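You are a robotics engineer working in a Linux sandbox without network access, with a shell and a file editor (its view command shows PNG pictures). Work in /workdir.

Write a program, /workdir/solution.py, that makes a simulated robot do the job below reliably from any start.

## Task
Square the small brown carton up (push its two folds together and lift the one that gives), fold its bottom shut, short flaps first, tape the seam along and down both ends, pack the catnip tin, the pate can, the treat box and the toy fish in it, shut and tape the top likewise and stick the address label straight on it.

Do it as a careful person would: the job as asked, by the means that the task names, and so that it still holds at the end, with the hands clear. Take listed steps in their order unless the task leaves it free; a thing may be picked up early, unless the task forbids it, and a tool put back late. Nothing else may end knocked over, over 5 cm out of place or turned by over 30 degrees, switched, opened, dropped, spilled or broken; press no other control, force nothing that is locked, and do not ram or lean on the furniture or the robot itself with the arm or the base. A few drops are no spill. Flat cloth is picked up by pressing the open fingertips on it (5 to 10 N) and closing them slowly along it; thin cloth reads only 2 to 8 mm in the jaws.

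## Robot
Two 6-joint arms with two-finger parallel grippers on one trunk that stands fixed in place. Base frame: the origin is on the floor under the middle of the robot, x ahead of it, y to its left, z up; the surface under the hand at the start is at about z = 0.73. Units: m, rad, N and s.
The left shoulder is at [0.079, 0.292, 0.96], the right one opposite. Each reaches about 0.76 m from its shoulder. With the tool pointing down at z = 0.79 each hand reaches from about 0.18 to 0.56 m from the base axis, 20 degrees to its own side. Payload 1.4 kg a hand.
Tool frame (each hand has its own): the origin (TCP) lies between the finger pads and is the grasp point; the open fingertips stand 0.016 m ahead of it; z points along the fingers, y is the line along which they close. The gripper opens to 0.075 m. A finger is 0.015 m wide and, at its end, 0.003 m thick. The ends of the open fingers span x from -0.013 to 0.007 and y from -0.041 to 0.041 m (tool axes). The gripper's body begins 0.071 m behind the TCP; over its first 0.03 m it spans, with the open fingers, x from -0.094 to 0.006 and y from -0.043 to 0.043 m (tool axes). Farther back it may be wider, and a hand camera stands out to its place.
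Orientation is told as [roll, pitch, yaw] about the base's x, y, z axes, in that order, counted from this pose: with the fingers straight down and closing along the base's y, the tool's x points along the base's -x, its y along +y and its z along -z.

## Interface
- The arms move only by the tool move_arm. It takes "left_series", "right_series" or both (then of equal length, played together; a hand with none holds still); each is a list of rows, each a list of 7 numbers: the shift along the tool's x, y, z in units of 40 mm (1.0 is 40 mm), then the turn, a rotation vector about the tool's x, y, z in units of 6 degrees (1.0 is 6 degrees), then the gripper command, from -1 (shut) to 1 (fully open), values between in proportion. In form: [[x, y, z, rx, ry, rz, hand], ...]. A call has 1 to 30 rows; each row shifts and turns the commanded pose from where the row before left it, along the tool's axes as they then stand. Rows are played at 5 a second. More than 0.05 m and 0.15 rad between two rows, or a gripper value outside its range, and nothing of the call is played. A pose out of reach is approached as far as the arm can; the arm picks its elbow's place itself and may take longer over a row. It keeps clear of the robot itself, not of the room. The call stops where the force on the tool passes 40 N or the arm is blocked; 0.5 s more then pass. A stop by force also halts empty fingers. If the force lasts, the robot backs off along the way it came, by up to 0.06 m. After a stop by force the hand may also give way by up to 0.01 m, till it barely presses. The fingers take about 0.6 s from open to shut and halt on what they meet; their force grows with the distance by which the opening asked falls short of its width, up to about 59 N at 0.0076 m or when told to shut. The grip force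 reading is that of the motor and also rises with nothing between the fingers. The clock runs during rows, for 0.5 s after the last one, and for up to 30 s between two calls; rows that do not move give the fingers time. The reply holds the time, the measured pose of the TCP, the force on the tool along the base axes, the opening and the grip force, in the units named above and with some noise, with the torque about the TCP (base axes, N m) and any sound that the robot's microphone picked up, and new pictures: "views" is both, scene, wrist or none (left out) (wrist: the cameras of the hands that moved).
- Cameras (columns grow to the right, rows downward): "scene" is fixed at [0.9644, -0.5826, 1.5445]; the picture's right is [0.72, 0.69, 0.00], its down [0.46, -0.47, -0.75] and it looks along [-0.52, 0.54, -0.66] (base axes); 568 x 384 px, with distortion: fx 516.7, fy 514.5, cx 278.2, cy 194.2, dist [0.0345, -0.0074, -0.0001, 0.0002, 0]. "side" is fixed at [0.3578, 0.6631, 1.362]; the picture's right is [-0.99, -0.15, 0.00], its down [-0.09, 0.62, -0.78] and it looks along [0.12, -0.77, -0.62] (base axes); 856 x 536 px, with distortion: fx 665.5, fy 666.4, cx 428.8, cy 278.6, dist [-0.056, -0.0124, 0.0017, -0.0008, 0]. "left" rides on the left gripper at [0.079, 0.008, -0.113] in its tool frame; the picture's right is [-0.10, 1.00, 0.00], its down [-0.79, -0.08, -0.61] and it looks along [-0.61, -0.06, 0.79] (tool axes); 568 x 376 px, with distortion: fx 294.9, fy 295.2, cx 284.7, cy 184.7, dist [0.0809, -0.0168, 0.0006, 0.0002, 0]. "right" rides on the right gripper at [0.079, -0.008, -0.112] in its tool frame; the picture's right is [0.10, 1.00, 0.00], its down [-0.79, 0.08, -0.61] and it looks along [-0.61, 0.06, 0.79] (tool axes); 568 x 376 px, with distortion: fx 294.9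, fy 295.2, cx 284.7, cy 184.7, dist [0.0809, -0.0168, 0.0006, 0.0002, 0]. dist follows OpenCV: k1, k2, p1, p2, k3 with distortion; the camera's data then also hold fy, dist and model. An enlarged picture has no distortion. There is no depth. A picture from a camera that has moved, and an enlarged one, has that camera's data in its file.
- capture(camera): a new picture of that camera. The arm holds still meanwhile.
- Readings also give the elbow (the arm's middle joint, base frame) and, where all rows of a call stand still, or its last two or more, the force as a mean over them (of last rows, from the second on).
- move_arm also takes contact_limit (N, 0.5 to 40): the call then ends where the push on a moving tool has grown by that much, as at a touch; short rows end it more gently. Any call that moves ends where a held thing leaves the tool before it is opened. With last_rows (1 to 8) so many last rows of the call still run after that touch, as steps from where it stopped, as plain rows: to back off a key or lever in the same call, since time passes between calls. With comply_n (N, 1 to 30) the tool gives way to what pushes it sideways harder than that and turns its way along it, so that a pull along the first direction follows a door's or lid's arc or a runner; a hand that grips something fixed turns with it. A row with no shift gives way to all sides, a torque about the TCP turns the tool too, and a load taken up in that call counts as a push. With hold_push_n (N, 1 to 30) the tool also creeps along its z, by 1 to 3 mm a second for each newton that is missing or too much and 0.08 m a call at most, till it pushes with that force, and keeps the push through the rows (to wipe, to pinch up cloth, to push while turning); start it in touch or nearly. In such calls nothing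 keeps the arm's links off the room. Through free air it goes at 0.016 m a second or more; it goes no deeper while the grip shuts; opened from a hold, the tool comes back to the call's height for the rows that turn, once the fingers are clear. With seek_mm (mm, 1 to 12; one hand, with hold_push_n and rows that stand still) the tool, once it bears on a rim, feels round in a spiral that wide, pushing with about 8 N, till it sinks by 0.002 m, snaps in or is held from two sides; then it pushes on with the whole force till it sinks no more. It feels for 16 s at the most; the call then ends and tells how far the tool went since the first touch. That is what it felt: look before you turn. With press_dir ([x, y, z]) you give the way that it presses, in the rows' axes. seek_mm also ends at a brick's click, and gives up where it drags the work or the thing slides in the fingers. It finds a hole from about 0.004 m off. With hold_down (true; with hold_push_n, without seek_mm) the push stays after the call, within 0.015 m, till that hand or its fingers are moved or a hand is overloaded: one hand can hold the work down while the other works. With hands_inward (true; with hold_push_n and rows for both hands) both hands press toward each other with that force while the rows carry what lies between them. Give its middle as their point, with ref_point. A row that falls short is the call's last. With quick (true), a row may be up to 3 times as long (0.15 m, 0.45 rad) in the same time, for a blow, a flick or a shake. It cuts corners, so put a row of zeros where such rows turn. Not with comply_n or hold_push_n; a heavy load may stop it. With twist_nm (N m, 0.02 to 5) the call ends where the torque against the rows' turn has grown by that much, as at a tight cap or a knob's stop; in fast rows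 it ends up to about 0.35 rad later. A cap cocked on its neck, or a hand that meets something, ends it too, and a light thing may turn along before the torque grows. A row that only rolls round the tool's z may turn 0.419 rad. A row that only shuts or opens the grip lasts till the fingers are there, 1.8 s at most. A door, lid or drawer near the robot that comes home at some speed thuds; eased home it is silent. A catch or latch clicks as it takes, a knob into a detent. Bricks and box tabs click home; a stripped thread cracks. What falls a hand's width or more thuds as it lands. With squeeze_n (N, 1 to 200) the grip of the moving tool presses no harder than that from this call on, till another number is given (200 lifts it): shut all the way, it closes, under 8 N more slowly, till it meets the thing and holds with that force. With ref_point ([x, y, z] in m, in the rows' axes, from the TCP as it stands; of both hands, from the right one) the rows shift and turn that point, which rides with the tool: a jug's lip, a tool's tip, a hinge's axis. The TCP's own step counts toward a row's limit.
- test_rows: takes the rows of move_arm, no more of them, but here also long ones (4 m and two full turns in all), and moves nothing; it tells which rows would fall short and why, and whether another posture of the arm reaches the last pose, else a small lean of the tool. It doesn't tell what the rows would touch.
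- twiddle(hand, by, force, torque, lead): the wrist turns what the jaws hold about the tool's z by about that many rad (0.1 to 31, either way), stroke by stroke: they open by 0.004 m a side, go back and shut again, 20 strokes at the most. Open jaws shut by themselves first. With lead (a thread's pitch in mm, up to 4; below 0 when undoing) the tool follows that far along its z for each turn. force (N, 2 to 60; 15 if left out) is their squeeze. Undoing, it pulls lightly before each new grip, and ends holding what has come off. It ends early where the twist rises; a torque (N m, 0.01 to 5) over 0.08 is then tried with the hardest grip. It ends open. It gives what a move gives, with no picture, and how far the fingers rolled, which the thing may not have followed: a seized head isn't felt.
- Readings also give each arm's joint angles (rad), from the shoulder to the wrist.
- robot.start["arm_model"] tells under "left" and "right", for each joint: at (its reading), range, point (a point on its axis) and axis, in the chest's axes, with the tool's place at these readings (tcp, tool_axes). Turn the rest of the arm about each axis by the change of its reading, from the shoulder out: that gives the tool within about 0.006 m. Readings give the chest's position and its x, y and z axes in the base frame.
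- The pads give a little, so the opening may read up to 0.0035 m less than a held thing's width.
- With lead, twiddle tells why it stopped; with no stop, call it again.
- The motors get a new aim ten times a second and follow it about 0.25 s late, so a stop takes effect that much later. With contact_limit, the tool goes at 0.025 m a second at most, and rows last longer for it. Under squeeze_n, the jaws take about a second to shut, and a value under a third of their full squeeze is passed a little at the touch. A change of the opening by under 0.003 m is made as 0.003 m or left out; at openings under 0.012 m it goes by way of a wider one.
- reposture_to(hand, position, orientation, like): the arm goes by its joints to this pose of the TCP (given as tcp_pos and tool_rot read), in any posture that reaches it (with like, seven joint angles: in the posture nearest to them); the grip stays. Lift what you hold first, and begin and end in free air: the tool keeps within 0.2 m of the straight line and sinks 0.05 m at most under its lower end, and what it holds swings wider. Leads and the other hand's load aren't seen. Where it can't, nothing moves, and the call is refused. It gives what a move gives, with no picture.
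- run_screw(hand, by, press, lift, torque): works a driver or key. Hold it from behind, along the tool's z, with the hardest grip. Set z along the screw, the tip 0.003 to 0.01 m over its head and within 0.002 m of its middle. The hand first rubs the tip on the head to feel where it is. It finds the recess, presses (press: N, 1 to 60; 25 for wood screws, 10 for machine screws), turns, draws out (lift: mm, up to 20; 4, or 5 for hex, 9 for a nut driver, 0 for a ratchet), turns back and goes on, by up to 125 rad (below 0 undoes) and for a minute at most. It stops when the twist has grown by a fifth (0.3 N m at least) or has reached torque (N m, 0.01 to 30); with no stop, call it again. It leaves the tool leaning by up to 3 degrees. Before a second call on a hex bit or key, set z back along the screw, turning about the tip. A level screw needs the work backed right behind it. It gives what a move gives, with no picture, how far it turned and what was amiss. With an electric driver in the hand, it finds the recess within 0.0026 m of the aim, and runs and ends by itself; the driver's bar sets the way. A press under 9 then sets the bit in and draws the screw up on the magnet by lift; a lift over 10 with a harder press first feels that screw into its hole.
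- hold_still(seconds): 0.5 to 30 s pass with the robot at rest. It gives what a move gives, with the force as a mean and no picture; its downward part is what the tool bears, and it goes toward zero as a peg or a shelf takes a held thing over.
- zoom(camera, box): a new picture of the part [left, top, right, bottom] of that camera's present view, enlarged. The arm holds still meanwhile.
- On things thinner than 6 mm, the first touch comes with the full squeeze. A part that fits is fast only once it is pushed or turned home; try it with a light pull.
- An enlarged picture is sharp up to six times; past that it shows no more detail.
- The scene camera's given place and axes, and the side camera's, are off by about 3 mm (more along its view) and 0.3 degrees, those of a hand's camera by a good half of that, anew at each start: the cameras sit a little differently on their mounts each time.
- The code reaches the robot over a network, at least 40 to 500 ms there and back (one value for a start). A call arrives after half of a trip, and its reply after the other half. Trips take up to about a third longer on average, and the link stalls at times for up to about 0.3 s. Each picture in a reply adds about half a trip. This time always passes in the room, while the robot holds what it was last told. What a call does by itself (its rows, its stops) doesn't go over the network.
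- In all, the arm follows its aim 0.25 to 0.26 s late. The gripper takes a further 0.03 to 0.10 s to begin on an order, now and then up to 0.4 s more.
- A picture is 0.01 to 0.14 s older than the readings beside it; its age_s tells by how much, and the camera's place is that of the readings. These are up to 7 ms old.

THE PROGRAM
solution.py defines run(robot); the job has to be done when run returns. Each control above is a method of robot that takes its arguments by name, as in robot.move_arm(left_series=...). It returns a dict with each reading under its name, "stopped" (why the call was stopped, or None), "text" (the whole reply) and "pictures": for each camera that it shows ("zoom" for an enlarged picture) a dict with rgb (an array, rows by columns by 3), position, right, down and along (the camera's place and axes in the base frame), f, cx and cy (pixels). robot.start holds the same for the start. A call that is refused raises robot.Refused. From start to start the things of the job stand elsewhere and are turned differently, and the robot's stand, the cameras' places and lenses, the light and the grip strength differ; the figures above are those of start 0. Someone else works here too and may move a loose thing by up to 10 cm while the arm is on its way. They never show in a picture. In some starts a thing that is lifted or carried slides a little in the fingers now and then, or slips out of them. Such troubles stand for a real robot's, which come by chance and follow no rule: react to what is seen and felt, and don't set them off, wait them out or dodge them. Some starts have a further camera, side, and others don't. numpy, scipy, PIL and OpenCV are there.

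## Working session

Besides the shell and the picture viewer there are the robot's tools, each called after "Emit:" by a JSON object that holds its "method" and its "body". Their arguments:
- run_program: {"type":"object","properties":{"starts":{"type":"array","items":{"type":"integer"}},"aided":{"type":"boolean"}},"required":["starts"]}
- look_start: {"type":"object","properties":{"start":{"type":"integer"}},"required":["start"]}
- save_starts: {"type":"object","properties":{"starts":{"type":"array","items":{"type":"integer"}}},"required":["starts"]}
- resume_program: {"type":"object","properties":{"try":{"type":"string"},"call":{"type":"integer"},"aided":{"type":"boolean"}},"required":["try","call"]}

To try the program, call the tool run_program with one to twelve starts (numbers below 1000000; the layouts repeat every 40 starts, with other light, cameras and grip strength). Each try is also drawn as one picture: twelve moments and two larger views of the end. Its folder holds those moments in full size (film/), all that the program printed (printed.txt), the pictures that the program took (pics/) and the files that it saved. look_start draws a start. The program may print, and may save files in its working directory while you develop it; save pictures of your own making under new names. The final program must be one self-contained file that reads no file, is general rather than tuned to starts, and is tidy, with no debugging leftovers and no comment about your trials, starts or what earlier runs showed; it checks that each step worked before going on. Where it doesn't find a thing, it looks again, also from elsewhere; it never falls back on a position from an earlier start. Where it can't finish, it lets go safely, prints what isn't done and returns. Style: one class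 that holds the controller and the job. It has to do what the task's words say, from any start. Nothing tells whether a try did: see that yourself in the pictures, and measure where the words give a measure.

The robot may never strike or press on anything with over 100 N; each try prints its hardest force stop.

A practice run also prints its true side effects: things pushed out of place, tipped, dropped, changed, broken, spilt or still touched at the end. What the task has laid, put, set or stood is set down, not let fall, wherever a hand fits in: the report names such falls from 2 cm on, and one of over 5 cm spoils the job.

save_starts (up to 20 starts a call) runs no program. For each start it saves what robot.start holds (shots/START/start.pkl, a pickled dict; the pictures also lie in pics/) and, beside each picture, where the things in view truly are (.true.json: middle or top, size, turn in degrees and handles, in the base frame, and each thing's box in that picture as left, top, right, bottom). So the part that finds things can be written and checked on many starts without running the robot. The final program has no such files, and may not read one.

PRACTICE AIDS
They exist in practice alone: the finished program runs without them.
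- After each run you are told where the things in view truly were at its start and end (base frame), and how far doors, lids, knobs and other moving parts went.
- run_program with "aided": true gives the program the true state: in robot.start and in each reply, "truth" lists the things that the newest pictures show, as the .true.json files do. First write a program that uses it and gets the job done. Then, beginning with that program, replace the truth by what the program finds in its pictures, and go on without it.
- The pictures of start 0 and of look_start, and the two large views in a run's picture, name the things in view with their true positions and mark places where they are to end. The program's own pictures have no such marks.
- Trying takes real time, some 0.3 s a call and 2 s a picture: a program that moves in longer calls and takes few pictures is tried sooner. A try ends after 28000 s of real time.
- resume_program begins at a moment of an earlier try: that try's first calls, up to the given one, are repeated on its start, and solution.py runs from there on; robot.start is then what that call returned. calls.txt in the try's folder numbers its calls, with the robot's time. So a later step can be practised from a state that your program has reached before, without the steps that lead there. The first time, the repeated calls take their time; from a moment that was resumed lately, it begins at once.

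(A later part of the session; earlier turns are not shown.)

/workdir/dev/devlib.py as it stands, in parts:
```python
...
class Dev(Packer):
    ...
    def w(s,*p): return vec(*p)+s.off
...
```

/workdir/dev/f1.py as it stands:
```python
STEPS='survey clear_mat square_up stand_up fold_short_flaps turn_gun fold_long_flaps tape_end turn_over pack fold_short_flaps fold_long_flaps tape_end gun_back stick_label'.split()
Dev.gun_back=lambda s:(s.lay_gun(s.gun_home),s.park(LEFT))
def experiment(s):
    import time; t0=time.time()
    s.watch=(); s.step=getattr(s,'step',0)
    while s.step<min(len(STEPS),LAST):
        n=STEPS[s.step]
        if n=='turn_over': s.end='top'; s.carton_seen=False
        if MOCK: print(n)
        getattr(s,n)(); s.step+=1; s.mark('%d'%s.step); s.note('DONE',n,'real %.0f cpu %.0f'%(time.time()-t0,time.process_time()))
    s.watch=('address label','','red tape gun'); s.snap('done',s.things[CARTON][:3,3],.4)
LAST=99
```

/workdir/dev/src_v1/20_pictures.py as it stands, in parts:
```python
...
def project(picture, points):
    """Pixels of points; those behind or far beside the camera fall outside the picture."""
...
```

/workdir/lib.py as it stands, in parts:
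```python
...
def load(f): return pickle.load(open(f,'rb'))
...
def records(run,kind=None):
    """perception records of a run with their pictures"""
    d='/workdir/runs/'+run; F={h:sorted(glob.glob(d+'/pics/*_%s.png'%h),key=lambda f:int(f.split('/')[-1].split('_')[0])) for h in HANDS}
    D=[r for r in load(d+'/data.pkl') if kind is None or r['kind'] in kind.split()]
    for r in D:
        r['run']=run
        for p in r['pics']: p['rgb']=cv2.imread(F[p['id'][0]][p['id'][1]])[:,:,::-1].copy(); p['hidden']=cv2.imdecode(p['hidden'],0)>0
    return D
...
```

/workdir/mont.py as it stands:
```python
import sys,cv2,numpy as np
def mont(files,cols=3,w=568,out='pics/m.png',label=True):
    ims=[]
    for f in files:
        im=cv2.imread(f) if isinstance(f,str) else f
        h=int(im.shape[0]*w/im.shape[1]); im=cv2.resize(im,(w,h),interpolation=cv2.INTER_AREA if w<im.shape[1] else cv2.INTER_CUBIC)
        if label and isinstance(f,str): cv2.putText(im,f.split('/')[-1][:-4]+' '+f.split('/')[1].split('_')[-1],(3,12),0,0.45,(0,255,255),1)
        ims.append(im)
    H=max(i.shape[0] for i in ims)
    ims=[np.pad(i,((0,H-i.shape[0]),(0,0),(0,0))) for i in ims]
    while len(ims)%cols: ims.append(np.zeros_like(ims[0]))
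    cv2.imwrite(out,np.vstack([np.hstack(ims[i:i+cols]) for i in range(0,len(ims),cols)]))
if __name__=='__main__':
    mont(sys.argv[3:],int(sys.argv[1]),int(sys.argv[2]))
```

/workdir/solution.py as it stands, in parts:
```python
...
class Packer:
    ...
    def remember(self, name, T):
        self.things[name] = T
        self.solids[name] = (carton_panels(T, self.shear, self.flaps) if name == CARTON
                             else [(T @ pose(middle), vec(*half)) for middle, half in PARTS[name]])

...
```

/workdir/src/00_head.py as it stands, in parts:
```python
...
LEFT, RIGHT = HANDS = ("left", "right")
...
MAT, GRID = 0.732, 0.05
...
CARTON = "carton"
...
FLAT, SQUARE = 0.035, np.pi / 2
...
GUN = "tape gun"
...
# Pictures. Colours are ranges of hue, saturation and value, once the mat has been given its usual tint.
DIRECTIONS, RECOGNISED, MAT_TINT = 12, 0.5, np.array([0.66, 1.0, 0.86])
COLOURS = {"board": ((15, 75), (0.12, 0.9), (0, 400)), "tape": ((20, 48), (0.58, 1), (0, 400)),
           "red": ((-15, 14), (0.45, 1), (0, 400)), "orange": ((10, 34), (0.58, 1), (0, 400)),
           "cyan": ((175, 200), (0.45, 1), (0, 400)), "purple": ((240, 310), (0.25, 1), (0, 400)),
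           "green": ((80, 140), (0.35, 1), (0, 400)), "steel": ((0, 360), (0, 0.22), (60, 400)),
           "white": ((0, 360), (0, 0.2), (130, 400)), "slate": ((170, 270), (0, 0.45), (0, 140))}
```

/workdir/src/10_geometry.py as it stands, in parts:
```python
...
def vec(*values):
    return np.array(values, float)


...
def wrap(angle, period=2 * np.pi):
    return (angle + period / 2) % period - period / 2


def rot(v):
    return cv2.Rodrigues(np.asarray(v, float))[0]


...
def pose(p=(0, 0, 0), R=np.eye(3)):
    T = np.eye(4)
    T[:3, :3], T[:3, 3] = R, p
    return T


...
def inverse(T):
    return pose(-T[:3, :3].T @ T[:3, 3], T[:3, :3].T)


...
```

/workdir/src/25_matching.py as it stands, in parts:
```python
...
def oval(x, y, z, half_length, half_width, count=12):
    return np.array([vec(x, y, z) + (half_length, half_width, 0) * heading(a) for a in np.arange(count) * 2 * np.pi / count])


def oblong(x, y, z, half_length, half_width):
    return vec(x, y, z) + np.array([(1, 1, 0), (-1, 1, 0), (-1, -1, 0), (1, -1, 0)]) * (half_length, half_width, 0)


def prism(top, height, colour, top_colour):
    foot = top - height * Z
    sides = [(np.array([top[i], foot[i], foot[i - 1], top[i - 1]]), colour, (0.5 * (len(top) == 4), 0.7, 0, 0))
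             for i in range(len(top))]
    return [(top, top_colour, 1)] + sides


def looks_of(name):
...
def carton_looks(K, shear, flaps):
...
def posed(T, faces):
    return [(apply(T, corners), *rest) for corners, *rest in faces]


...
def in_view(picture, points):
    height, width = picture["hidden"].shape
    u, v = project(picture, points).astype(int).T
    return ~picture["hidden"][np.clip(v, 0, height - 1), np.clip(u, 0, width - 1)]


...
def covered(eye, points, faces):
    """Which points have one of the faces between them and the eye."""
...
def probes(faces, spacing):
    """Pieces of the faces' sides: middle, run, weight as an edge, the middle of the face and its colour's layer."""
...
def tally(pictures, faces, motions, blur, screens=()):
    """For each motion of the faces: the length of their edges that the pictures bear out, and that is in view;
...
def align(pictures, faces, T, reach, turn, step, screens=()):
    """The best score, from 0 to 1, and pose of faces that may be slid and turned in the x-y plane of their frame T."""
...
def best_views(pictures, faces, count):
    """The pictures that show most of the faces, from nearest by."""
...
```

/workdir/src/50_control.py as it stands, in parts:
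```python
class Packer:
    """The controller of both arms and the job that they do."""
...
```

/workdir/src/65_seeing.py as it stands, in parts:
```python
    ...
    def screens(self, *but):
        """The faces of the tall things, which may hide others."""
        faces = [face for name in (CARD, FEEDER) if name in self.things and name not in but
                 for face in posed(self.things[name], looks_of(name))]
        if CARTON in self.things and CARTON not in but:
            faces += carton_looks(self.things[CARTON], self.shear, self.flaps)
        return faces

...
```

View /workdir/pics/m.png

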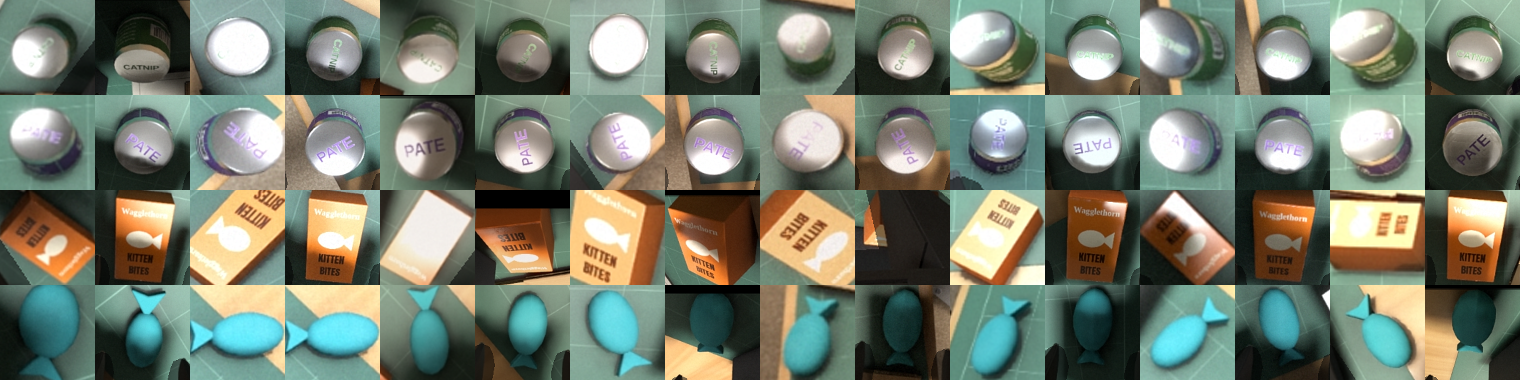

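```bash
cd /workdir; cat > w/pd.py <<'E'
from lib import *
import os
def packer(r):
    s=Packer.__new__(Packer); s.__dict__.update(pickle.loads(pickle.dumps(r['state']))); s.solids={}; s.note=lambda *a:None
    if r['kind']=='survey': s.things=dict(load('runs/%s/ck_1.pkl'%r['run'])['things'])
    for n,T in list(s.things.items()): s.remember(n,T)
    return s
def runs(*n): return [d.split('/')[-1] for k in n for d in sorted(glob.glob('runs/%s_start*'%k))]
def cases(run,kinds='survey see find carton'):
    for r in records(run,kinds):
        for n,T in r.get('truth',{}).items():
            if r['kind'] in('see','find') and n!=r['arg']: continue
            f=carton_looks(*T) if n==CARTON else posed(T,looks_of(n))
            if n==CARTON and T[0][2,3]>.87: continue
            P=best_views(r['pics'],f,4) if r['kind']!='find' else r['pics'][-1:]
            if r['kind']=='find' and len(r['pics'])>1: continue
            yield r,n,T,f,P
E
cat > w/g3.py <<'E'
from w.pd import *
S={}
for run in runs('063'):
  for r,n,T,f,P in cases(run):
    s=packer(r); pts,_,_,mid,col=probes(f,.008); inner=mid+(pts-mid)*np.resize((.85,.4,.68),len(pts))[:,None]
    for p in P:
        ok=~covered(p['pose'][:3,3],inner,f+s.screens(n))&in_view(p,inner); hsv=cv2.cvtColor(cv2.GaussianBlur(p['rgb']*p['tint'],(0,0),.8),cv2.COLOR_RGB2HSV); u,v=project(p,inner[ok]).round().astype(int).T
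        for c,x in zip(col[ok],hsv[v,u]): S.setdefault((n,list(COLOURS)[c-DIRECTIONS]),[]).append(x)
        if r['kind']=='survey' or n==CARTON:
          for k,q in (('wood',oval(s.front+.2,s.side-1.,MAT,.08,.08,30)),('mat',oval(s.front+.33,s.side-.1,MAT,.03,.03,30))):
            u,v=project(p,q[in_view(p,q)]).astype(int).T; S.setdefault((k,'board'),[]).extend(hsv[v,u])
for (n,c),x in sorted(S.items()):
    x=np.array(x); h,sa,va=COLOURS[c]; x[:,0]=sum(h)/2+wrap(x[:,0]-sum(h)/2,360); q=np.percentile(x,(3,15,50,85,97),axis=0)
    print(n[:12].ljust(12),c.ljust(6),q[:,0].round().astype(int),(100*q[:,1]).round().astype(int),q[:,2].round().astype(int),'fit %.2f'%np.mean((x[:,0]>=h[0])&(x[:,0]<=h[1])&(x[:,1]>=sa[0])&(x[:,1]<=sa[1])&(x[:,2]>=va[0])&(x[:,2]<=va[1])))
E
./r w/g3.py
```

```text
carton       board  [35 39 44 57 80] [22 27 36 47 58] [ 35  63 116 236 249] fit 0.95
catnip tin   green  [ 61 104 126 142 151] [14 21 30 41 46] [ 35  61  91 124 151] fit 0.28
catnip tin   steel  [ 73 109 144 173 188] [ 5  6  8 12 16] [ 69 124 191 254 258] fit 0.98
label feeder slate  [ 45  88 174 192 200] [ 7 10 14 21 39] [ 28  41  62 155 214] fit 0.34
label feeder white  [ 62 105 166 184 191] [ 5  6  9 12 14] [166 217 248 255 258] fit 0.98
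mat          board  [ 30  35  76 155 156] [14 27 38 67 73] [ 68  86 124 158 238] fit 0.46
pate can     purple [119 154 196 294 418] [ 6 11 20 29 37] [ 44  60  91 121 150] fit 0.08
pate can     steel  [ 69 104 151 189 248] [ 4  5  7 11 16] [ 76 114 183 253 255] fit 0.98
tape gun     red    [ 4  4  6 11 20] [25 43 61 70 75] [ 57  85 175 226 241] fit 0.79
tape gun     tape   [11 30 37 50 88] [10 32 56 72 78] [ 45  67 114 197 239] fit 0.41
toy fish     cyan   [171 179 182 183 183] [44 57 61 64 69] [ 41  97 183 220 240] fit 0.94
treat box    orange [ 24  26  31  57 151] [10 24 60 77 84] [ 54  83 139 236 254] fit 0.51
wood         board  [37 38 42 48 54] [30 37 42 45 47] [184 197 217 228 238] fit 0.99
```

```bash
cd /workdir; sed -i 's/np.array(\[0.66, 1.0, 0.86\])/np.array([0.72, 1.0, 0.885])/' src/00_head.py; ./r w/g3.py; cat > w/g4.py <<'E'
from w.pd import *
C=[]
for run in runs('063'):
    for r,n,T,f,P in cases(run,'survey see find'):
        if n==GUN: C.append([P[-2:],T])
    for r in records(run,'grip'):
        pads=pose(r['state']['carried'][LEFT][1][:3,3],rot(SQUARE*X)); C.append([r['pics'],r['arg']@inverse(pads)@r['truth']])
def looks(x): return [*prism(oblong(x[0],0,x[1],x[2],x[3]),x[4],'red','red'),*prism(oval(x[5],x[6],x[7],x[8],x[8],20),x[9],'tape','tape'),(oval(x[5],x[6],x[7]+.0015,x[10],x[10],20),'red',1)]
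x=vec(.005,.013,.063,.01,.026,.13,.027,.025,.053,.048,.036)
def sc(x):
    t=np.array([tally(P,posed(T,looks(x)),np.eye(4)[None],.0006)[:,0] for P,T in C]); return np.mean(t[:,0]/(t[:,1]+.05))
print(len(C))
for it in range(3):
    for i in range(len(x)):
        x=max((x+d*np.eye(len(x))[i] for d in ((0,-.004,-.002,.002,.004) if it==0 else (0,-.001,.001,-.002,.002))),key=sc)
    print((x*1000).round(1),sc(x))
    for c in C: c[1]=align(c[0],looks(x),c[1],.001,.01,.001)[1]
E
./r w/g4.py
```

```text
carton       board  [35 39 44 57 80] [22 27 36 47 58] [ 35  63 116 236 249] fit 0.95
catnip tin   green  [ 61 104 126 142 151] [14 21 30 41 46] [ 35  61  91 124 151] fit 0.28
catnip tin   steel  [ 73 109 144 173 188] [ 5  6  8 12 16] [ 69 124 191 254 258] fit 0.98
label feeder slate  [ 45  88 174 192 200] [ 7 10 14 21 39] [ 28  41  62 155 214] fit 0.34
label feeder white  [ 62 105 166 184 191] [ 5  6  9 12 14] [166 217 248 255 258] fit 0.98
mat          board  [ 30  35  76 155 156] [14 27 38 67 73] [ 68  86 124 158 238] fit 0.46
pate can     purple [119 154 196 294 418] [ 6 11 20 29 37] [ 44  60  91 121 150] fit 0.08
pate can     steel  [ 69 104 151 189 248] [ 4  5  7 11 16] [ 76 114 183 253 255] fit 0.98
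tape gun     red    [ 4  4  6 11 20] [25 43 61 70 75] [ 57  85 175 226 241] fit 0.79
tape gun     tape   [11 30 37 50 88] [10 32 56 72 78] [ 45  67 114 197 239] fit 0.41
toy fish     cyan   [171 179 182 183 183] [44 57 61 64 69] [ 41  97 183 220 240] fit 0.94
treat box    orange [ 24  26  31  57 151] [10 24 60 77 84] [ 54  83 139 236 254] fit 0.51
wood         board  [37 38 42 48 54] [30 37 42 45 47] [184 197 217 228 238] fit 0.99
49
[  7.  15.  63.  10.  30. 128.  27.  25.  53.  48.  38.] 0.5471495547637849
[  7.  15.  63.  10.  30. 128.  27.  25.  54.  46.  38.] 0.6065817570286538
[  7.  15.  63.  10.  30. 128.  27.  25.  54.  46.  38.] 0.6441581711717059
```

```bash
cd /workdir && wc -l src/* dev/devlib.py dev/f1.py && cat src/00_head.py src/10_geometry.py
```

```text
   119 src/00_head.py
   289 src/10_geometry.py
    68 src/15_bodies.py
   102 src/20_pictures.py
   215 src/25_matching.py
   163 src/50_control.py
   113 src/55_planning.py
    74 src/60_looking.py
   109 src/65_seeing.py
   197 src/70_goods.py
   507 src/75_carton.py
   132 src/80_tape.py
    86 src/85_label.py
    33 src/90_job.py
   186 dev/devlib.py
    12 dev/f1.py
  2405 total
"""Erect, tape, pack, close and label a small carton with two soft arms.

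All places are in a frame fixed to the grid of the cutting mat; it is square to the base frame and
within a few millimetres of it. The grid also calibrates the arms and the cameras.
"""
import contextlib
import itertools
import re

import cv2
import numpy as np
from scipy.optimize import least_squares, nnls
from scipy.spatial.distance import cdist
from scipy.spatial.transform import Rotation

LEFT, RIGHT = HANDS = ("left", "right")
SIGN = {LEFT: 1.0, RIGHT: -1.0}
OTHER = {LEFT: RIGHT, RIGHT: LEFT}
X, Y, Z = np.eye(3)
DOWN = np.diag([-1.0, 1.0, -1.0])

# Arm. The joints are azimuth, shoulder, elbow, wrist pitch, wrist yaw and roll.
UPPER_ARM, FOREARM, FOREARM_BEND, WRIST = 0.264, 0.25224, 0.24017, 0.074
WRIST_TO_TCP = np.array([0.0439, 0.0, 0.1663])
JOINT_LOW = np.array([-2.5, -1.53, 0.38, -1.53, -1.53, -2.05])
JOINT_HIGH = np.array([2.5, 2.05, 3.05, 1.53, 1.53, 2.05])
JOINT_REACH = np.array([0.5, 0.5, 0.4, 0.27, 0.2, 0.12])
MIRROR = {LEFT: np.ones(6), RIGHT: np.array([-1.0, 1, 1, 1, -1, -1])}
PARKED = np.array([0.32, -0.21, 1.32, 1.33, -0.89, -1.84])  # out of the way, with the camera on the work
EASY_MARGIN, EASY_GAP = 0.2, 0.02
STIFFNESS = np.array([80.0, 80.0, 80.0, 10.0, 10.0, 10.0])
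FRICTION = np.array([0.0058, 0.005, 0.0025, 0.0095, 0.012, 0.011])  # rad of lag with no load
FRICTION_PER_NM = np.array([0.002, 0.0019, 0.0023, 0.006, 0.005, 0.005])
SAG = np.array([0.0, -0.0006, 0.0, -0.003, -0.0045, 0.0])
BACKLASH = np.array([0.0031, 0.0015, 0.0012, 0.0013, 0.0008, 0.0012])
FLEX = np.array([0.0007, 0.0007, 0.0006, 0.008, 0.01, 0.01])
TWIST_LIMIT = 0.15  # the readings follow the arm's base error only up to this change of a joint
TIP, FULL_OPENING = 0.016, 0.075
LINK_RADIUS, LINK_BERTH = 0.042, 0.03
FINGER_BALLS = 0.001 * np.array([
    (-1, 1, 12, 4), (-3, 1, 1, 7), (-2, 4, -18, 8), (-13, 4, -20, 8), (-5, 9, -42, 11), (-26, 8, -47, 11),
    (-7, 19, -66, 14), (-45, 19, -67, 13), (-82, 18, -69, 11)])
BODY_BALLS = 0.001 * np.array([
    (-3, 43, -79, 13), (-3, -43, -79, 13), (-85, 43, -79, 13), (-85, -43, -79, 13), (-8, 0, -83, 15),
    (-80, 0, -92, 19), (-44, 35, -81, 13), (-44, -35, -81, 13),
    (-44, 0, -105, 33), (-44, 0, -138, 32), (-44, 0, -170, 33), (25, 5, -118, 9), (58, 7, -123, 9), (92, 9, -130, 18)])
HAND_BALLS, LINK_BALLS = 2 * len(FINGER_BALLS) + len(BODY_BALLS), 13
SURVEY = np.array([  # postures of the left arm for looking over the bench; the right arm mirrors them
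    (-0.5, 0.7, 1.0, 1.4, 0.3, -0.4), (-0.3, 0.9, 0.6, 1.3, -0.5, -0.4), (-0.1, 0.0, 2.3, 0.3, -0.5, 0.5),
    (-0.2, -0.1, 2.4, 0.2, -0.2, 0.3), (-0.1, 0.5, 1.8, 0.1, -0.7, -0.8), (-0.1, 0.7, 1.4, 1.3, -1.1, -1.6),
    (0.3, 0.7, 1.5, 1.3, -1.0, -1.3), (0.2, 0.7, 1.3, 1.4, -0.4, -1.4), (-0.5, 0.9, 0.9, 1.4, 0.5, 1.5),
    (-0.4, 0.8, 0.9, 1.3, 0.2, 1.8), (-0.7, 0.2, 2.2, 0.6, 0.8, 1.6), (-0.7, 0.0, 2.5, 0.0, 0.5, 1.8)])
LOOKING_RANGE = (-1.0, -0.5, 0.6, 0.2, -1.2, -1.85), (1.0, 1.0, 2.6, 1.35, 1.2, 1.85)

# Bench.
MAT, GRID = 0.732, 0.05
WORK_CENTRE = np.array([0.45, 0.0, 0.85])

# Carton.
CARTON = "carton"
LENGTH, WIDTH, BOARD, FLAP, SLOT = 0.21, 0.15, 0.0035, 0.076, 0.002
LONG_HINGE, SHORT_HINGE = 0.0507, 0.047
FLAT, SQUARE = 0.035, np.pi / 2
LONG, SHORT = 0, 1
UPRIGHT, UPTURNED, ON_LONG_WALL, ON_SHORT_WALL = STANCES = range(4)
SPRING_BACK, SETTING = 0.59, 6  # a crease keeps this part of the angle at which it is held for so many seconds
FLAP_SQUEEZE = 25
FOLD_OPENING = {LEFT: 0.0, RIGHT: 0.0093}
FOLD_FORCE = (0.21, 0.35, 0.52, 0.79, 1.05, 1.31, 1.57, 1.83), (18, 15, 12, 9, 7, 6, 5, 4)  # by the walls' angle
# Where the arms like to have the carton for each step: a spot, and headings of its length.
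SQUARING_PLACE = (0.44, 0.03), (-1.57, -1.37, -1.77, -2.0)
CREASING_PLACE = (0.4, 0.0), (1.57, 1.37, 1.77)
TAPING_PLACE = (0.4, 0.05), (0.4, 0.55, 0.28)
PACKING_PLACE = (0.41, -0.02), (-0.9, -0.75, -1.05, -0.55)

# Goods, each in a frame at the middle of its foot with x along its length.
TIN, CAN, BOX, FISH = "catnip tin", "pate can", "treat box", "toy fish"
SIZE = {TIN: (0.048, 0.048, 0.036), CAN: (0.053, 0.053, 0.03), BOX: (0.075, 0.045, 0.032), FISH: (0.074, 0.034, 0.022)}
# Their places along and across the carton leave the short flaps room to be creased. Then come the way that each
# slides up to its neighbour, and the tool's tilt.
STOWAGE = {FISH: (0.053, -0.031, 0, 0.3), BOX: (-0.016, -0.031, 0.013, 0.15),
           TIN: (-0.025, 0.032, 0.003, 0.15), CAN: (0.028, 0.032, -0.011, 0.15)}
PACKING_LEAN, SPREADING = 0.22, (-0.25, -0.55, -0.85, -1.1)
ROUND = TIN, CAN
SOFT_SQUEEZE, HOVER = 10, 0.06

# Tape gun, in a frame at the middle of its handle with x toward the roller and z along the roll's axis.
GUN = "tape gun"
ROLL, ROLLER, ROLLER_RADIUS = np.array([0.13, 0.027, 0]), np.array([0.238, -0.033, 0]), 0.012
GUN_BALANCE, GUN_HEIGHT = np.array([0.108, 0.015, 0]), 0.029
GUN_BALLS = 0.001 * np.array([(-45, 0, 0, 17), (-15, 0, 0, 17), (110, 7, 0, 34), (150, 7, 0, 34), (110, 47, 0, 34),
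                              (150, 47, 0, 34), (195, -5, 0, 28), (232, -25, 14, 20), (232, -25, -14, 20)])

# The seam's frame lies on the middle of the closed end. The roller's way is counted from there.
SEAM = np.array([[1, 0, 0, 0], [0, 1, 0, 0], [0, 0, 1, LONG_HINGE + BOARD / 2], [0, 0, 0, 1]])
SEAM_END = LENGTH / 2 + BOARD
HANDOVER, CORNER, TAPE_RUN = -0.05, SEAM_END + ROLLER_RADIUS * SQUARE / 2, 0.18
ROLLER_FORCE = 5

LABEL, FEEDER, CARD = "address label", "label feeder", "instruction card"
WEIGHT = {TIN: 0.3, CAN: 0.8, BOX: 0.4, FISH: 0.1, GUN: 4.0, LABEL: 0.0}
LABEL_ASIDE, LABEL_HOLDS = 0.033, ((0.043, 0), (0.015, 0), (-0.012, 0))
HELD_BALLS = {GUN: GUN_BALLS, LABEL: np.array([(x, y, -0.01 - x / 3, 0.02) for x in (0, 0.04) for y in (-0.02, 0.02)])}
GRIPPED = {GUN: 0.022, LABEL: 0.0, **{name: size[1] for name, size in SIZE.items()}}
PARTS = {  # boxes that cover a thing: middle and half size
    **{name: [((0, 0, size[2] / 2), np.divide(size, 2))] for name, size in SIZE.items()},
    GUN: [((0.005, 0, 0), (0.065, 0.011, 0.015)), (ROLL, (0.053, 0.053, 0.029)), ((0.218, -0.015, 0), (0.033, 0.03, 0.029))],
    LABEL: [((0, 0, 0), (0.057, 0.038, 0.001))],
    FEEDER: [((0, 0, 0.037), (0.059, 0.06, 0.037))],
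    CARD: [((0.015 + 0.03 * step, 0, 0.03 + 0.06 * step), (0.015, 0.21, 0.03)) for step in range(5)]}
ON_FEEDER = np.array([[1, 0, 0, -0.025], [0, 1, 0, 0], [0, 0, 1, 0.075], [0, 0, 0, 1]])

# Pictures. Colours are ranges of hue, saturation and value, once the mat has been given its usual tint.
DIRECTIONS, RECOGNISED, MAT_TINT = 12, 0.5, np.array([0.72, 1.0, 0.885])
COLOURS = {"board": ((15, 75), (0.12, 0.9), (0, 400)), "tape": ((20, 48), (0.58, 1), (0, 400)),
           "red": ((-15, 14), (0.45, 1), (0, 400)), "orange": ((10, 34), (0.58, 1), (0, 400)),
           "cyan": ((175, 200), (0.45, 1), (0, 400)), "purple": ((240, 310), (0.25, 1), (0, 400)),
           "green": ((80, 140), (0.35, 1), (0, 400)), "steel": ((0, 360), (0, 0.22), (60, 400)),
           "white": ((0, 360), (0, 0.2), (130, 400)), "slate": ((170, 270), (0, 0.45), (0, 140))}


class Trouble(Exception):
    """A step of the job could not be done."""


def require(condition, complaint):
    if not condition:
        raise Trouble(complaint)


# ---------------------------------------------------------------- geometry

def vec(*values):
    return np.array(values, float)


def unit(v):
    return np.asarray(v, float) / np.linalg.norm(v)


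def heading(angle):
    return vec(np.cos(angle), np.sin(angle), 0)


def wrap(angle, period=2 * np.pi):
    return (angle + period / 2) % period - period / 2


def rot(v):
    return cv2.Rodrigues(np.asarray(v, float))[0]


def rotvec(R):
    return Rotation.from_matrix(R).as_rotvec()


def pose(p=(0, 0, 0), R=np.eye(3)):
    T = np.eye(4)
    T[:3, :3], T[:3, 3] = R, p
    return T


def level(x, y, z, yaw):
    return pose((x, y, z), rot(yaw * Z))


def yaw_of(T):
    return np.arctan2(T[1, 0], T[0, 0])


def inverse(T):
    return pose(-T[:3, :3].T @ T[:3, 3], T[:3, :3].T)


def apply(T, points):
    return np.asarray(points, float) @ T[:3, :3].T + T[:3, 3]


def shifted(T, by):
    return pose(T[:3, 3] + by, T[:3, :3])


def blend(A, B, t):
    turn = rotvec(A[:3, :3].T @ B[:3, :3])
    return pose(A[:3, 3] + t * (B - A)[:3, 3], A[:3, :3] @ rot(t * turn))


def apart(A, B):
    """Distance and angle between two poses."""
    cosine = (np.trace(A[:3, :3].T @ B[:3, :3]) - 1) / 2
    return np.linalg.norm((A - B)[:3, 3]), np.arccos(np.clip(cosine, -1, 1))


def tool(tip, along, closing):
    """Tool pose with the fingertips at `tip`, the fingers `along` and the jaws `closing`."""
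    z = unit(along)
    x = unit(np.cross(closing, z))
    return pose(tip - TIP * z, np.stack([x, np.cross(z, x), z], 1))


def pad_on(hand, point, across, tilt, lean, opening):
    """Tool pose with the end of the outer finger's pad on `point`, for two hands that face each other.

    `across` runs from the right hand to the left. The fingers `tilt` toward the other hand and `lean` ahead.
    """
    along = -SIGN[hand] * across * np.sin(tilt) - rot(-lean * across) @ Z * np.cos(tilt)
    return tool(point, along, across) @ pose((0.002, -SIGN[hand] * opening / 2, 0))


def grasp_on(name, yaw, tilt=0.0, lean=0.0):
    """Tool pose in the frame of one of the goods. The camera is toward `yaw`; `tilt` raises it."""
    R = rot(yaw * Z) @ rot(lean * X) @ rot(-tilt * Y) @ rot(np.pi * X)
    return pose((0.005 * (name == FISH), 0, max(SIZE[name][2] - 0.014, 0.011)), R) @ pose((0.002, 0, -0.008))


def grasp_yaws(name):
    return np.arange(0, 2 * np.pi, np.pi / 9 if name in ROUND else np.pi)


def hovering(T, height=HOVER):
    return [T, shifted(T, height * Z)]


def stowed(name):
    """The poses of one of the goods and of the tool that sets it down, in the upright carton's frame."""
    along, across, _, tilt = STOWAGE[name]
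    place = pose((along, across, BOARD / 2 - SHORT_HINGE))
    grasp = grasp_on(name, np.pi * (along < 0), tilt, PACKING_LEAN * np.sign(along * across))
    return place, shifted(place @ grasp, PACKING_LEAN * GRIPPED[name] / 3 * Z)


def fold_pose(K, first, hand, shear, skew):
    """Tool pose with a fingertip's edge on a fold of the lying carton, as its walls go from `first` to `shear`.

    The left fold stays on the mat and slides toward the right one, which rises.
    """
    along, inward = K[:3, 0], rot(skew * Z) @ K[:3, 0] * SIGN[hand]
    slid = 0.6 * WIDTH * (np.cos(first) - max(np.cos(shear), 0)) - (LENGTH + WIDTH * np.cos(first)) / 2
    point, tilt = np.r_[K[:2, 3], MAT + BOARD] + slid * along, max(0.55, (shear - 1.05) * (hand == LEFT))
    if hand == RIGHT:
        point += (LENGTH + WIDTH * np.cos(shear)) * along + (WIDTH * np.sin(shear) - 0.0007) * Z
    T = tool(point, inward * np.sin(tilt) - Z * np.cos(tilt), -SIGN[hand] * inward) @ pose(0.002 * X)
    return shifted(T, -(0.003 + FOLD_OPENING[hand] / 2) * (inward * np.cos(tilt) + Z * np.sin(tilt)))


def gun_grasp(flipped, tilt=0.0):
    """Tool pose in the gun's frame; flipped, the camera is toward the roller. The fingers `tilt` toward the roller."""
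    return pose((0.05 if flipped else 0.04, 0, -0.009), rot(-tilt * Y) @ DOWN @ rot(flipped * np.pi * Z))


def gun_at(run, tilt=None):
    """The gun's pose in the seam's frame once its roller has `run` so far past the middle, and the normal there.

    The handle tilts ahead toward the far end, so that the blade keeps off the tape.
    """
    turn = np.sign(run) * np.clip((abs(run) - SEAM_END) / ROLLER_RADIUS, 0, SQUARE)
    normal = vec(np.sin(turn), 0, np.cos(turn))
    touch = vec(np.clip(run, -SEAM_END, SEAM_END), 0, min(0, SEAM_END + ROLLER_RADIUS * SQUARE - abs(run)))
    R = rot((tilt or np.interp(run, (0, 0.1), (0.1, 0.88))) * Y) @ np.stack([-Z, -X, Y], 1)
    return pose(touch + ROLLER_RADIUS * normal - R @ ROLLER, R), normal


def label_grasp(skew, pitch, flip):
    """Tool pose in the label's frame that pinches its free end, or a corner there if the fingers are skewed."""
    tip = vec(-0.017, -0.026 * np.clip(skew / 0.6, -1, 1), 0)
    return pose(-0.028 * X, rot(pitch * Y)) @ tool(tip, heading(skew), flip * Z) @ pose(0.002 * X)


def press_pose(along, across, bearing, tilt):
    """Tool pose in the seam's frame with both fingertips on the carton's top."""
    return level(along, across, 0, bearing) @ tool(0 * Z, X * np.sin(tilt) - Z * np.cos(tilt), Y)


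def dabs(place, spots, tilt, bearing, roll):
    """Tool poses that press the fingertips on one spot of the label after the other."""
    return [shifted(place @ press_pose(*spot, bearing, tilt) @ level(0, 0, 0, roll), up * Z)
            for spot in spots for up in (0.018, -0.008, 0.018)]


# ---------------------------------------------------------------- kinematics

def chain(hand, q):
    """Tool pose, and a point on each joint's axis with that axis."""
    out, across = heading(q[0]), heading(q[0] + np.pi / 2)

    def link(angle):
        return out * np.sin(angle) + Z * np.cos(angle)

    base = vec(0.06, 0.3 * SIGN[hand], 0.96)
    shoulder = base + 0.02 * out
    elbow = shoulder + UPPER_ARM * link(q[1])
    wrist = elbow + FOREARM * link(q[1] + q[2] - FOREARM_BEND)
    ahead, hinge = link(q[1:4].sum()), link(q[1:4].sum() - np.pi / 2)
    centre = wrist + WRIST * ahead
    z = ahead * np.cos(q[4]) + across * np.sin(q[4])
    side = across * np.cos(q[4]) - ahead * np.sin(q[4])
    c, s = np.cos(q[5]), np.sin(q[5])
    R = np.stack([side * s - hinge * c, side * c + hinge * s, z], 1)
    return (pose(centre + R @ WRIST_TO_TCP, R),
            np.array([base, shoulder, elbow, wrist, centre, centre]),
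            np.array([Z, across, across, across, hinge, z]))


def joints_for(hand, T):
    """Joint angles for a tool pose; they lie outside their ranges where it is out of reach."""
    R = T[:3, :3]
    centre = T[:3, 3] - R @ WRIST_TO_TCP - vec(0.06, 0.3 * SIGN[hand], 0.96)
    azimuth = np.arctan2(centre[1], centre[0])
    out, across = heading(azimuth), heading(azimuth + np.pi / 2)
    pitch = np.arctan2(R[:, 2] @ out, R[2, 2]) % (2 * np.pi)
    hinge = Z * np.sin(pitch) - out * np.cos(pitch)
    r, h = centre @ out - 0.02 - WRIST * np.sin(pitch), centre[2] - WRIST * np.cos(pitch)
    c = (r * r + h * h - UPPER_ARM ** 2 - FOREARM ** 2) / (2 * UPPER_ARM * FOREARM)
    bend = np.arccos(max(c, -1)) if c < 1 else -np.sqrt(2 * (c - 1))
    shoulder = np.arctan2(r, h) - np.arctan2(FOREARM * np.sin(bend), UPPER_ARM + FOREARM * np.cos(bend))
    elbow = bend + FOREARM_BEND
    return vec(azimuth, shoulder, elbow, pitch - shoulder - elbow,
               np.arcsin(np.clip(R[:, 2] @ across, -1, 1)), np.arctan2(R[:, 1] @ hinge, -R[:, 0] @ hinge))


def joint_margins(q):
    """How far each joint is from its limits. Near full stretch the elbow counts by the reach that is left."""
    margins = np.minimum(q - JOINT_LOW, JOINT_HIGH - q)
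    bend = q[2] - FOREARM_BEND
    margins[2] = min(margins[2], bend * abs(bend) - (JOINT_LOW[2] - FOREARM_BEND) ** 2)
    return margins


def joint_margin(q):
    return joint_margins(q).min()


def jacobian(hand, q, point=(0, 0, 0)):
    """Motion of a point of the tool, and the tool's turn, for each joint."""
    T, points, axes = chain(hand, q)
    return np.vstack([np.cross(axes, apply(T, point) - points).T, axes.T])


def own_weight(hand, q):
    """Torque of the arm's own weight on each joint."""
    _, p, axes = chain(hand, q)
    centres = np.array([p[0], (p[1] + p[2]) / 2, (p[2] + p[3]) / 2, (p[3] + p[4]) / 2 + 0.03 * axes[4],
                        p[4], p[4] + 0.08 * axes[5]])
    weights = 9.81 * np.triu(np.tile([0, 1.3, 0.95, 0.45, 0.4, 0.65], (6, 1)))
    moments = weights @ centres - weights.sum(1)[:, None] * p
    return axes[:, 1] * moments[:, 0] - axes[:, 0] * moments[:, 1]


def base_error(hand, q, twist):
    """The shift and turn of the whole arm that its readings leave out in this posture."""
    speed = np.r_[twist[:3] + np.cross(twist[3:], chain(hand, q)[0][:3, 3] - WORK_CENTRE), twist[3:]]
    J = jacobian(hand, q)
    change = abs(J.T @ np.linalg.solve(J @ J.T + 1e-6 * np.eye(6), speed)).max()
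    part = twist * TWIST_LIMIT / max(change, TWIST_LIMIT)
    return pose(WORK_CENTRE + part[:3], rot(part[3:])) @ pose(-WORK_CENTRE)


def link_errors(hand, q, errors):
    return errors[:6] + FLEX * (1 + errors[15]) * own_weight(hand, q)


def true_pose(hand, q, errors):
    """Tool pose at joint readings q. The errors are joint offsets, base twist, shift and extra flex."""
    return pose(errors[12:15]) @ base_error(hand, q, errors[6:12]) @ chain(hand, q + link_errors(hand, q, errors))[0]


def true_joints(hand, T, errors):
    """Joint readings at which the tool truly has this pose."""
    T = shifted(T, -errors[12:15])
    q = joints_for(hand, shifted(T, -errors[6:9])) - errors[:6]
    for _ in range(3):
        q = joints_for(hand, inverse(base_error(hand, q, errors[6:12])) @ T) - link_errors(hand, q, errors)
    return q


def fit_arm(hand, sights, mount, grid_shift):
    """An arm's errors and its camera's mount, from joint readings with camera poses on the grid."""
    spread = np.r_[0.01, 0.015, 0.015, 0.07, 0.07, 0.07, [0.02] * 3, [0.012] * 3, 0.006, 0.006, 0.003, 0.3,
                   [0.0017] * 3, [0.003] * 3]
    usual = np.r_[np.zeros(12), grid_shift, np.zeros(7)]
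    floor = np.diag([0.0025] * 3 + [0.0006] * 3) ** 2
    weights = [np.linalg.inv(np.linalg.cholesky(np.linalg.inv(information) + floor)) for _, _, information in sights]

    def mounted(x):
        return pose(x[16:19]) @ mount @ pose(R=rot(x[19:]))

    def misfit(x, rough):
        rows = []
        for (q, camera, _), weight in zip(sights, weights):
            T = true_pose(hand, q, x)
            model = T @ mounted(x)
            turn, slip = rotvec(camera[:3, :3] @ model[:3, :3].T), (camera - model)[:3, 3]
            if rough:
                unread = (T - chain(hand, q)[0])[:3, 3] - grid_shift
                rows.append(np.r_[turn / 0.005, unread[:2] / 0.012, slip[2] / 0.002])
            else:
                rows.append(weight @ np.r_[turn, wrap(slip[:2], GRID), slip[2]])
        return np.r_[np.ravel(rows), (x - usual) / spread]

    x = usual
    for rough, loss in ((True, "soft_l1"), (False, "soft_l1"), (False, "cauchy")):
        x = least_squares(misfit, x, args=(rough,), loss=loss, f_scale=2, x_scale=spread, max_nfev=30).x
    return x[:16], mounted(x)


def read_pose(reply, hand):
    turn = Rotation.from_euler("xyz", reply[hand + "_tool_rot"]).as_matrix()
    return pose(reply[hand + "_tcp_pos"], turn @ DOWN)
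```

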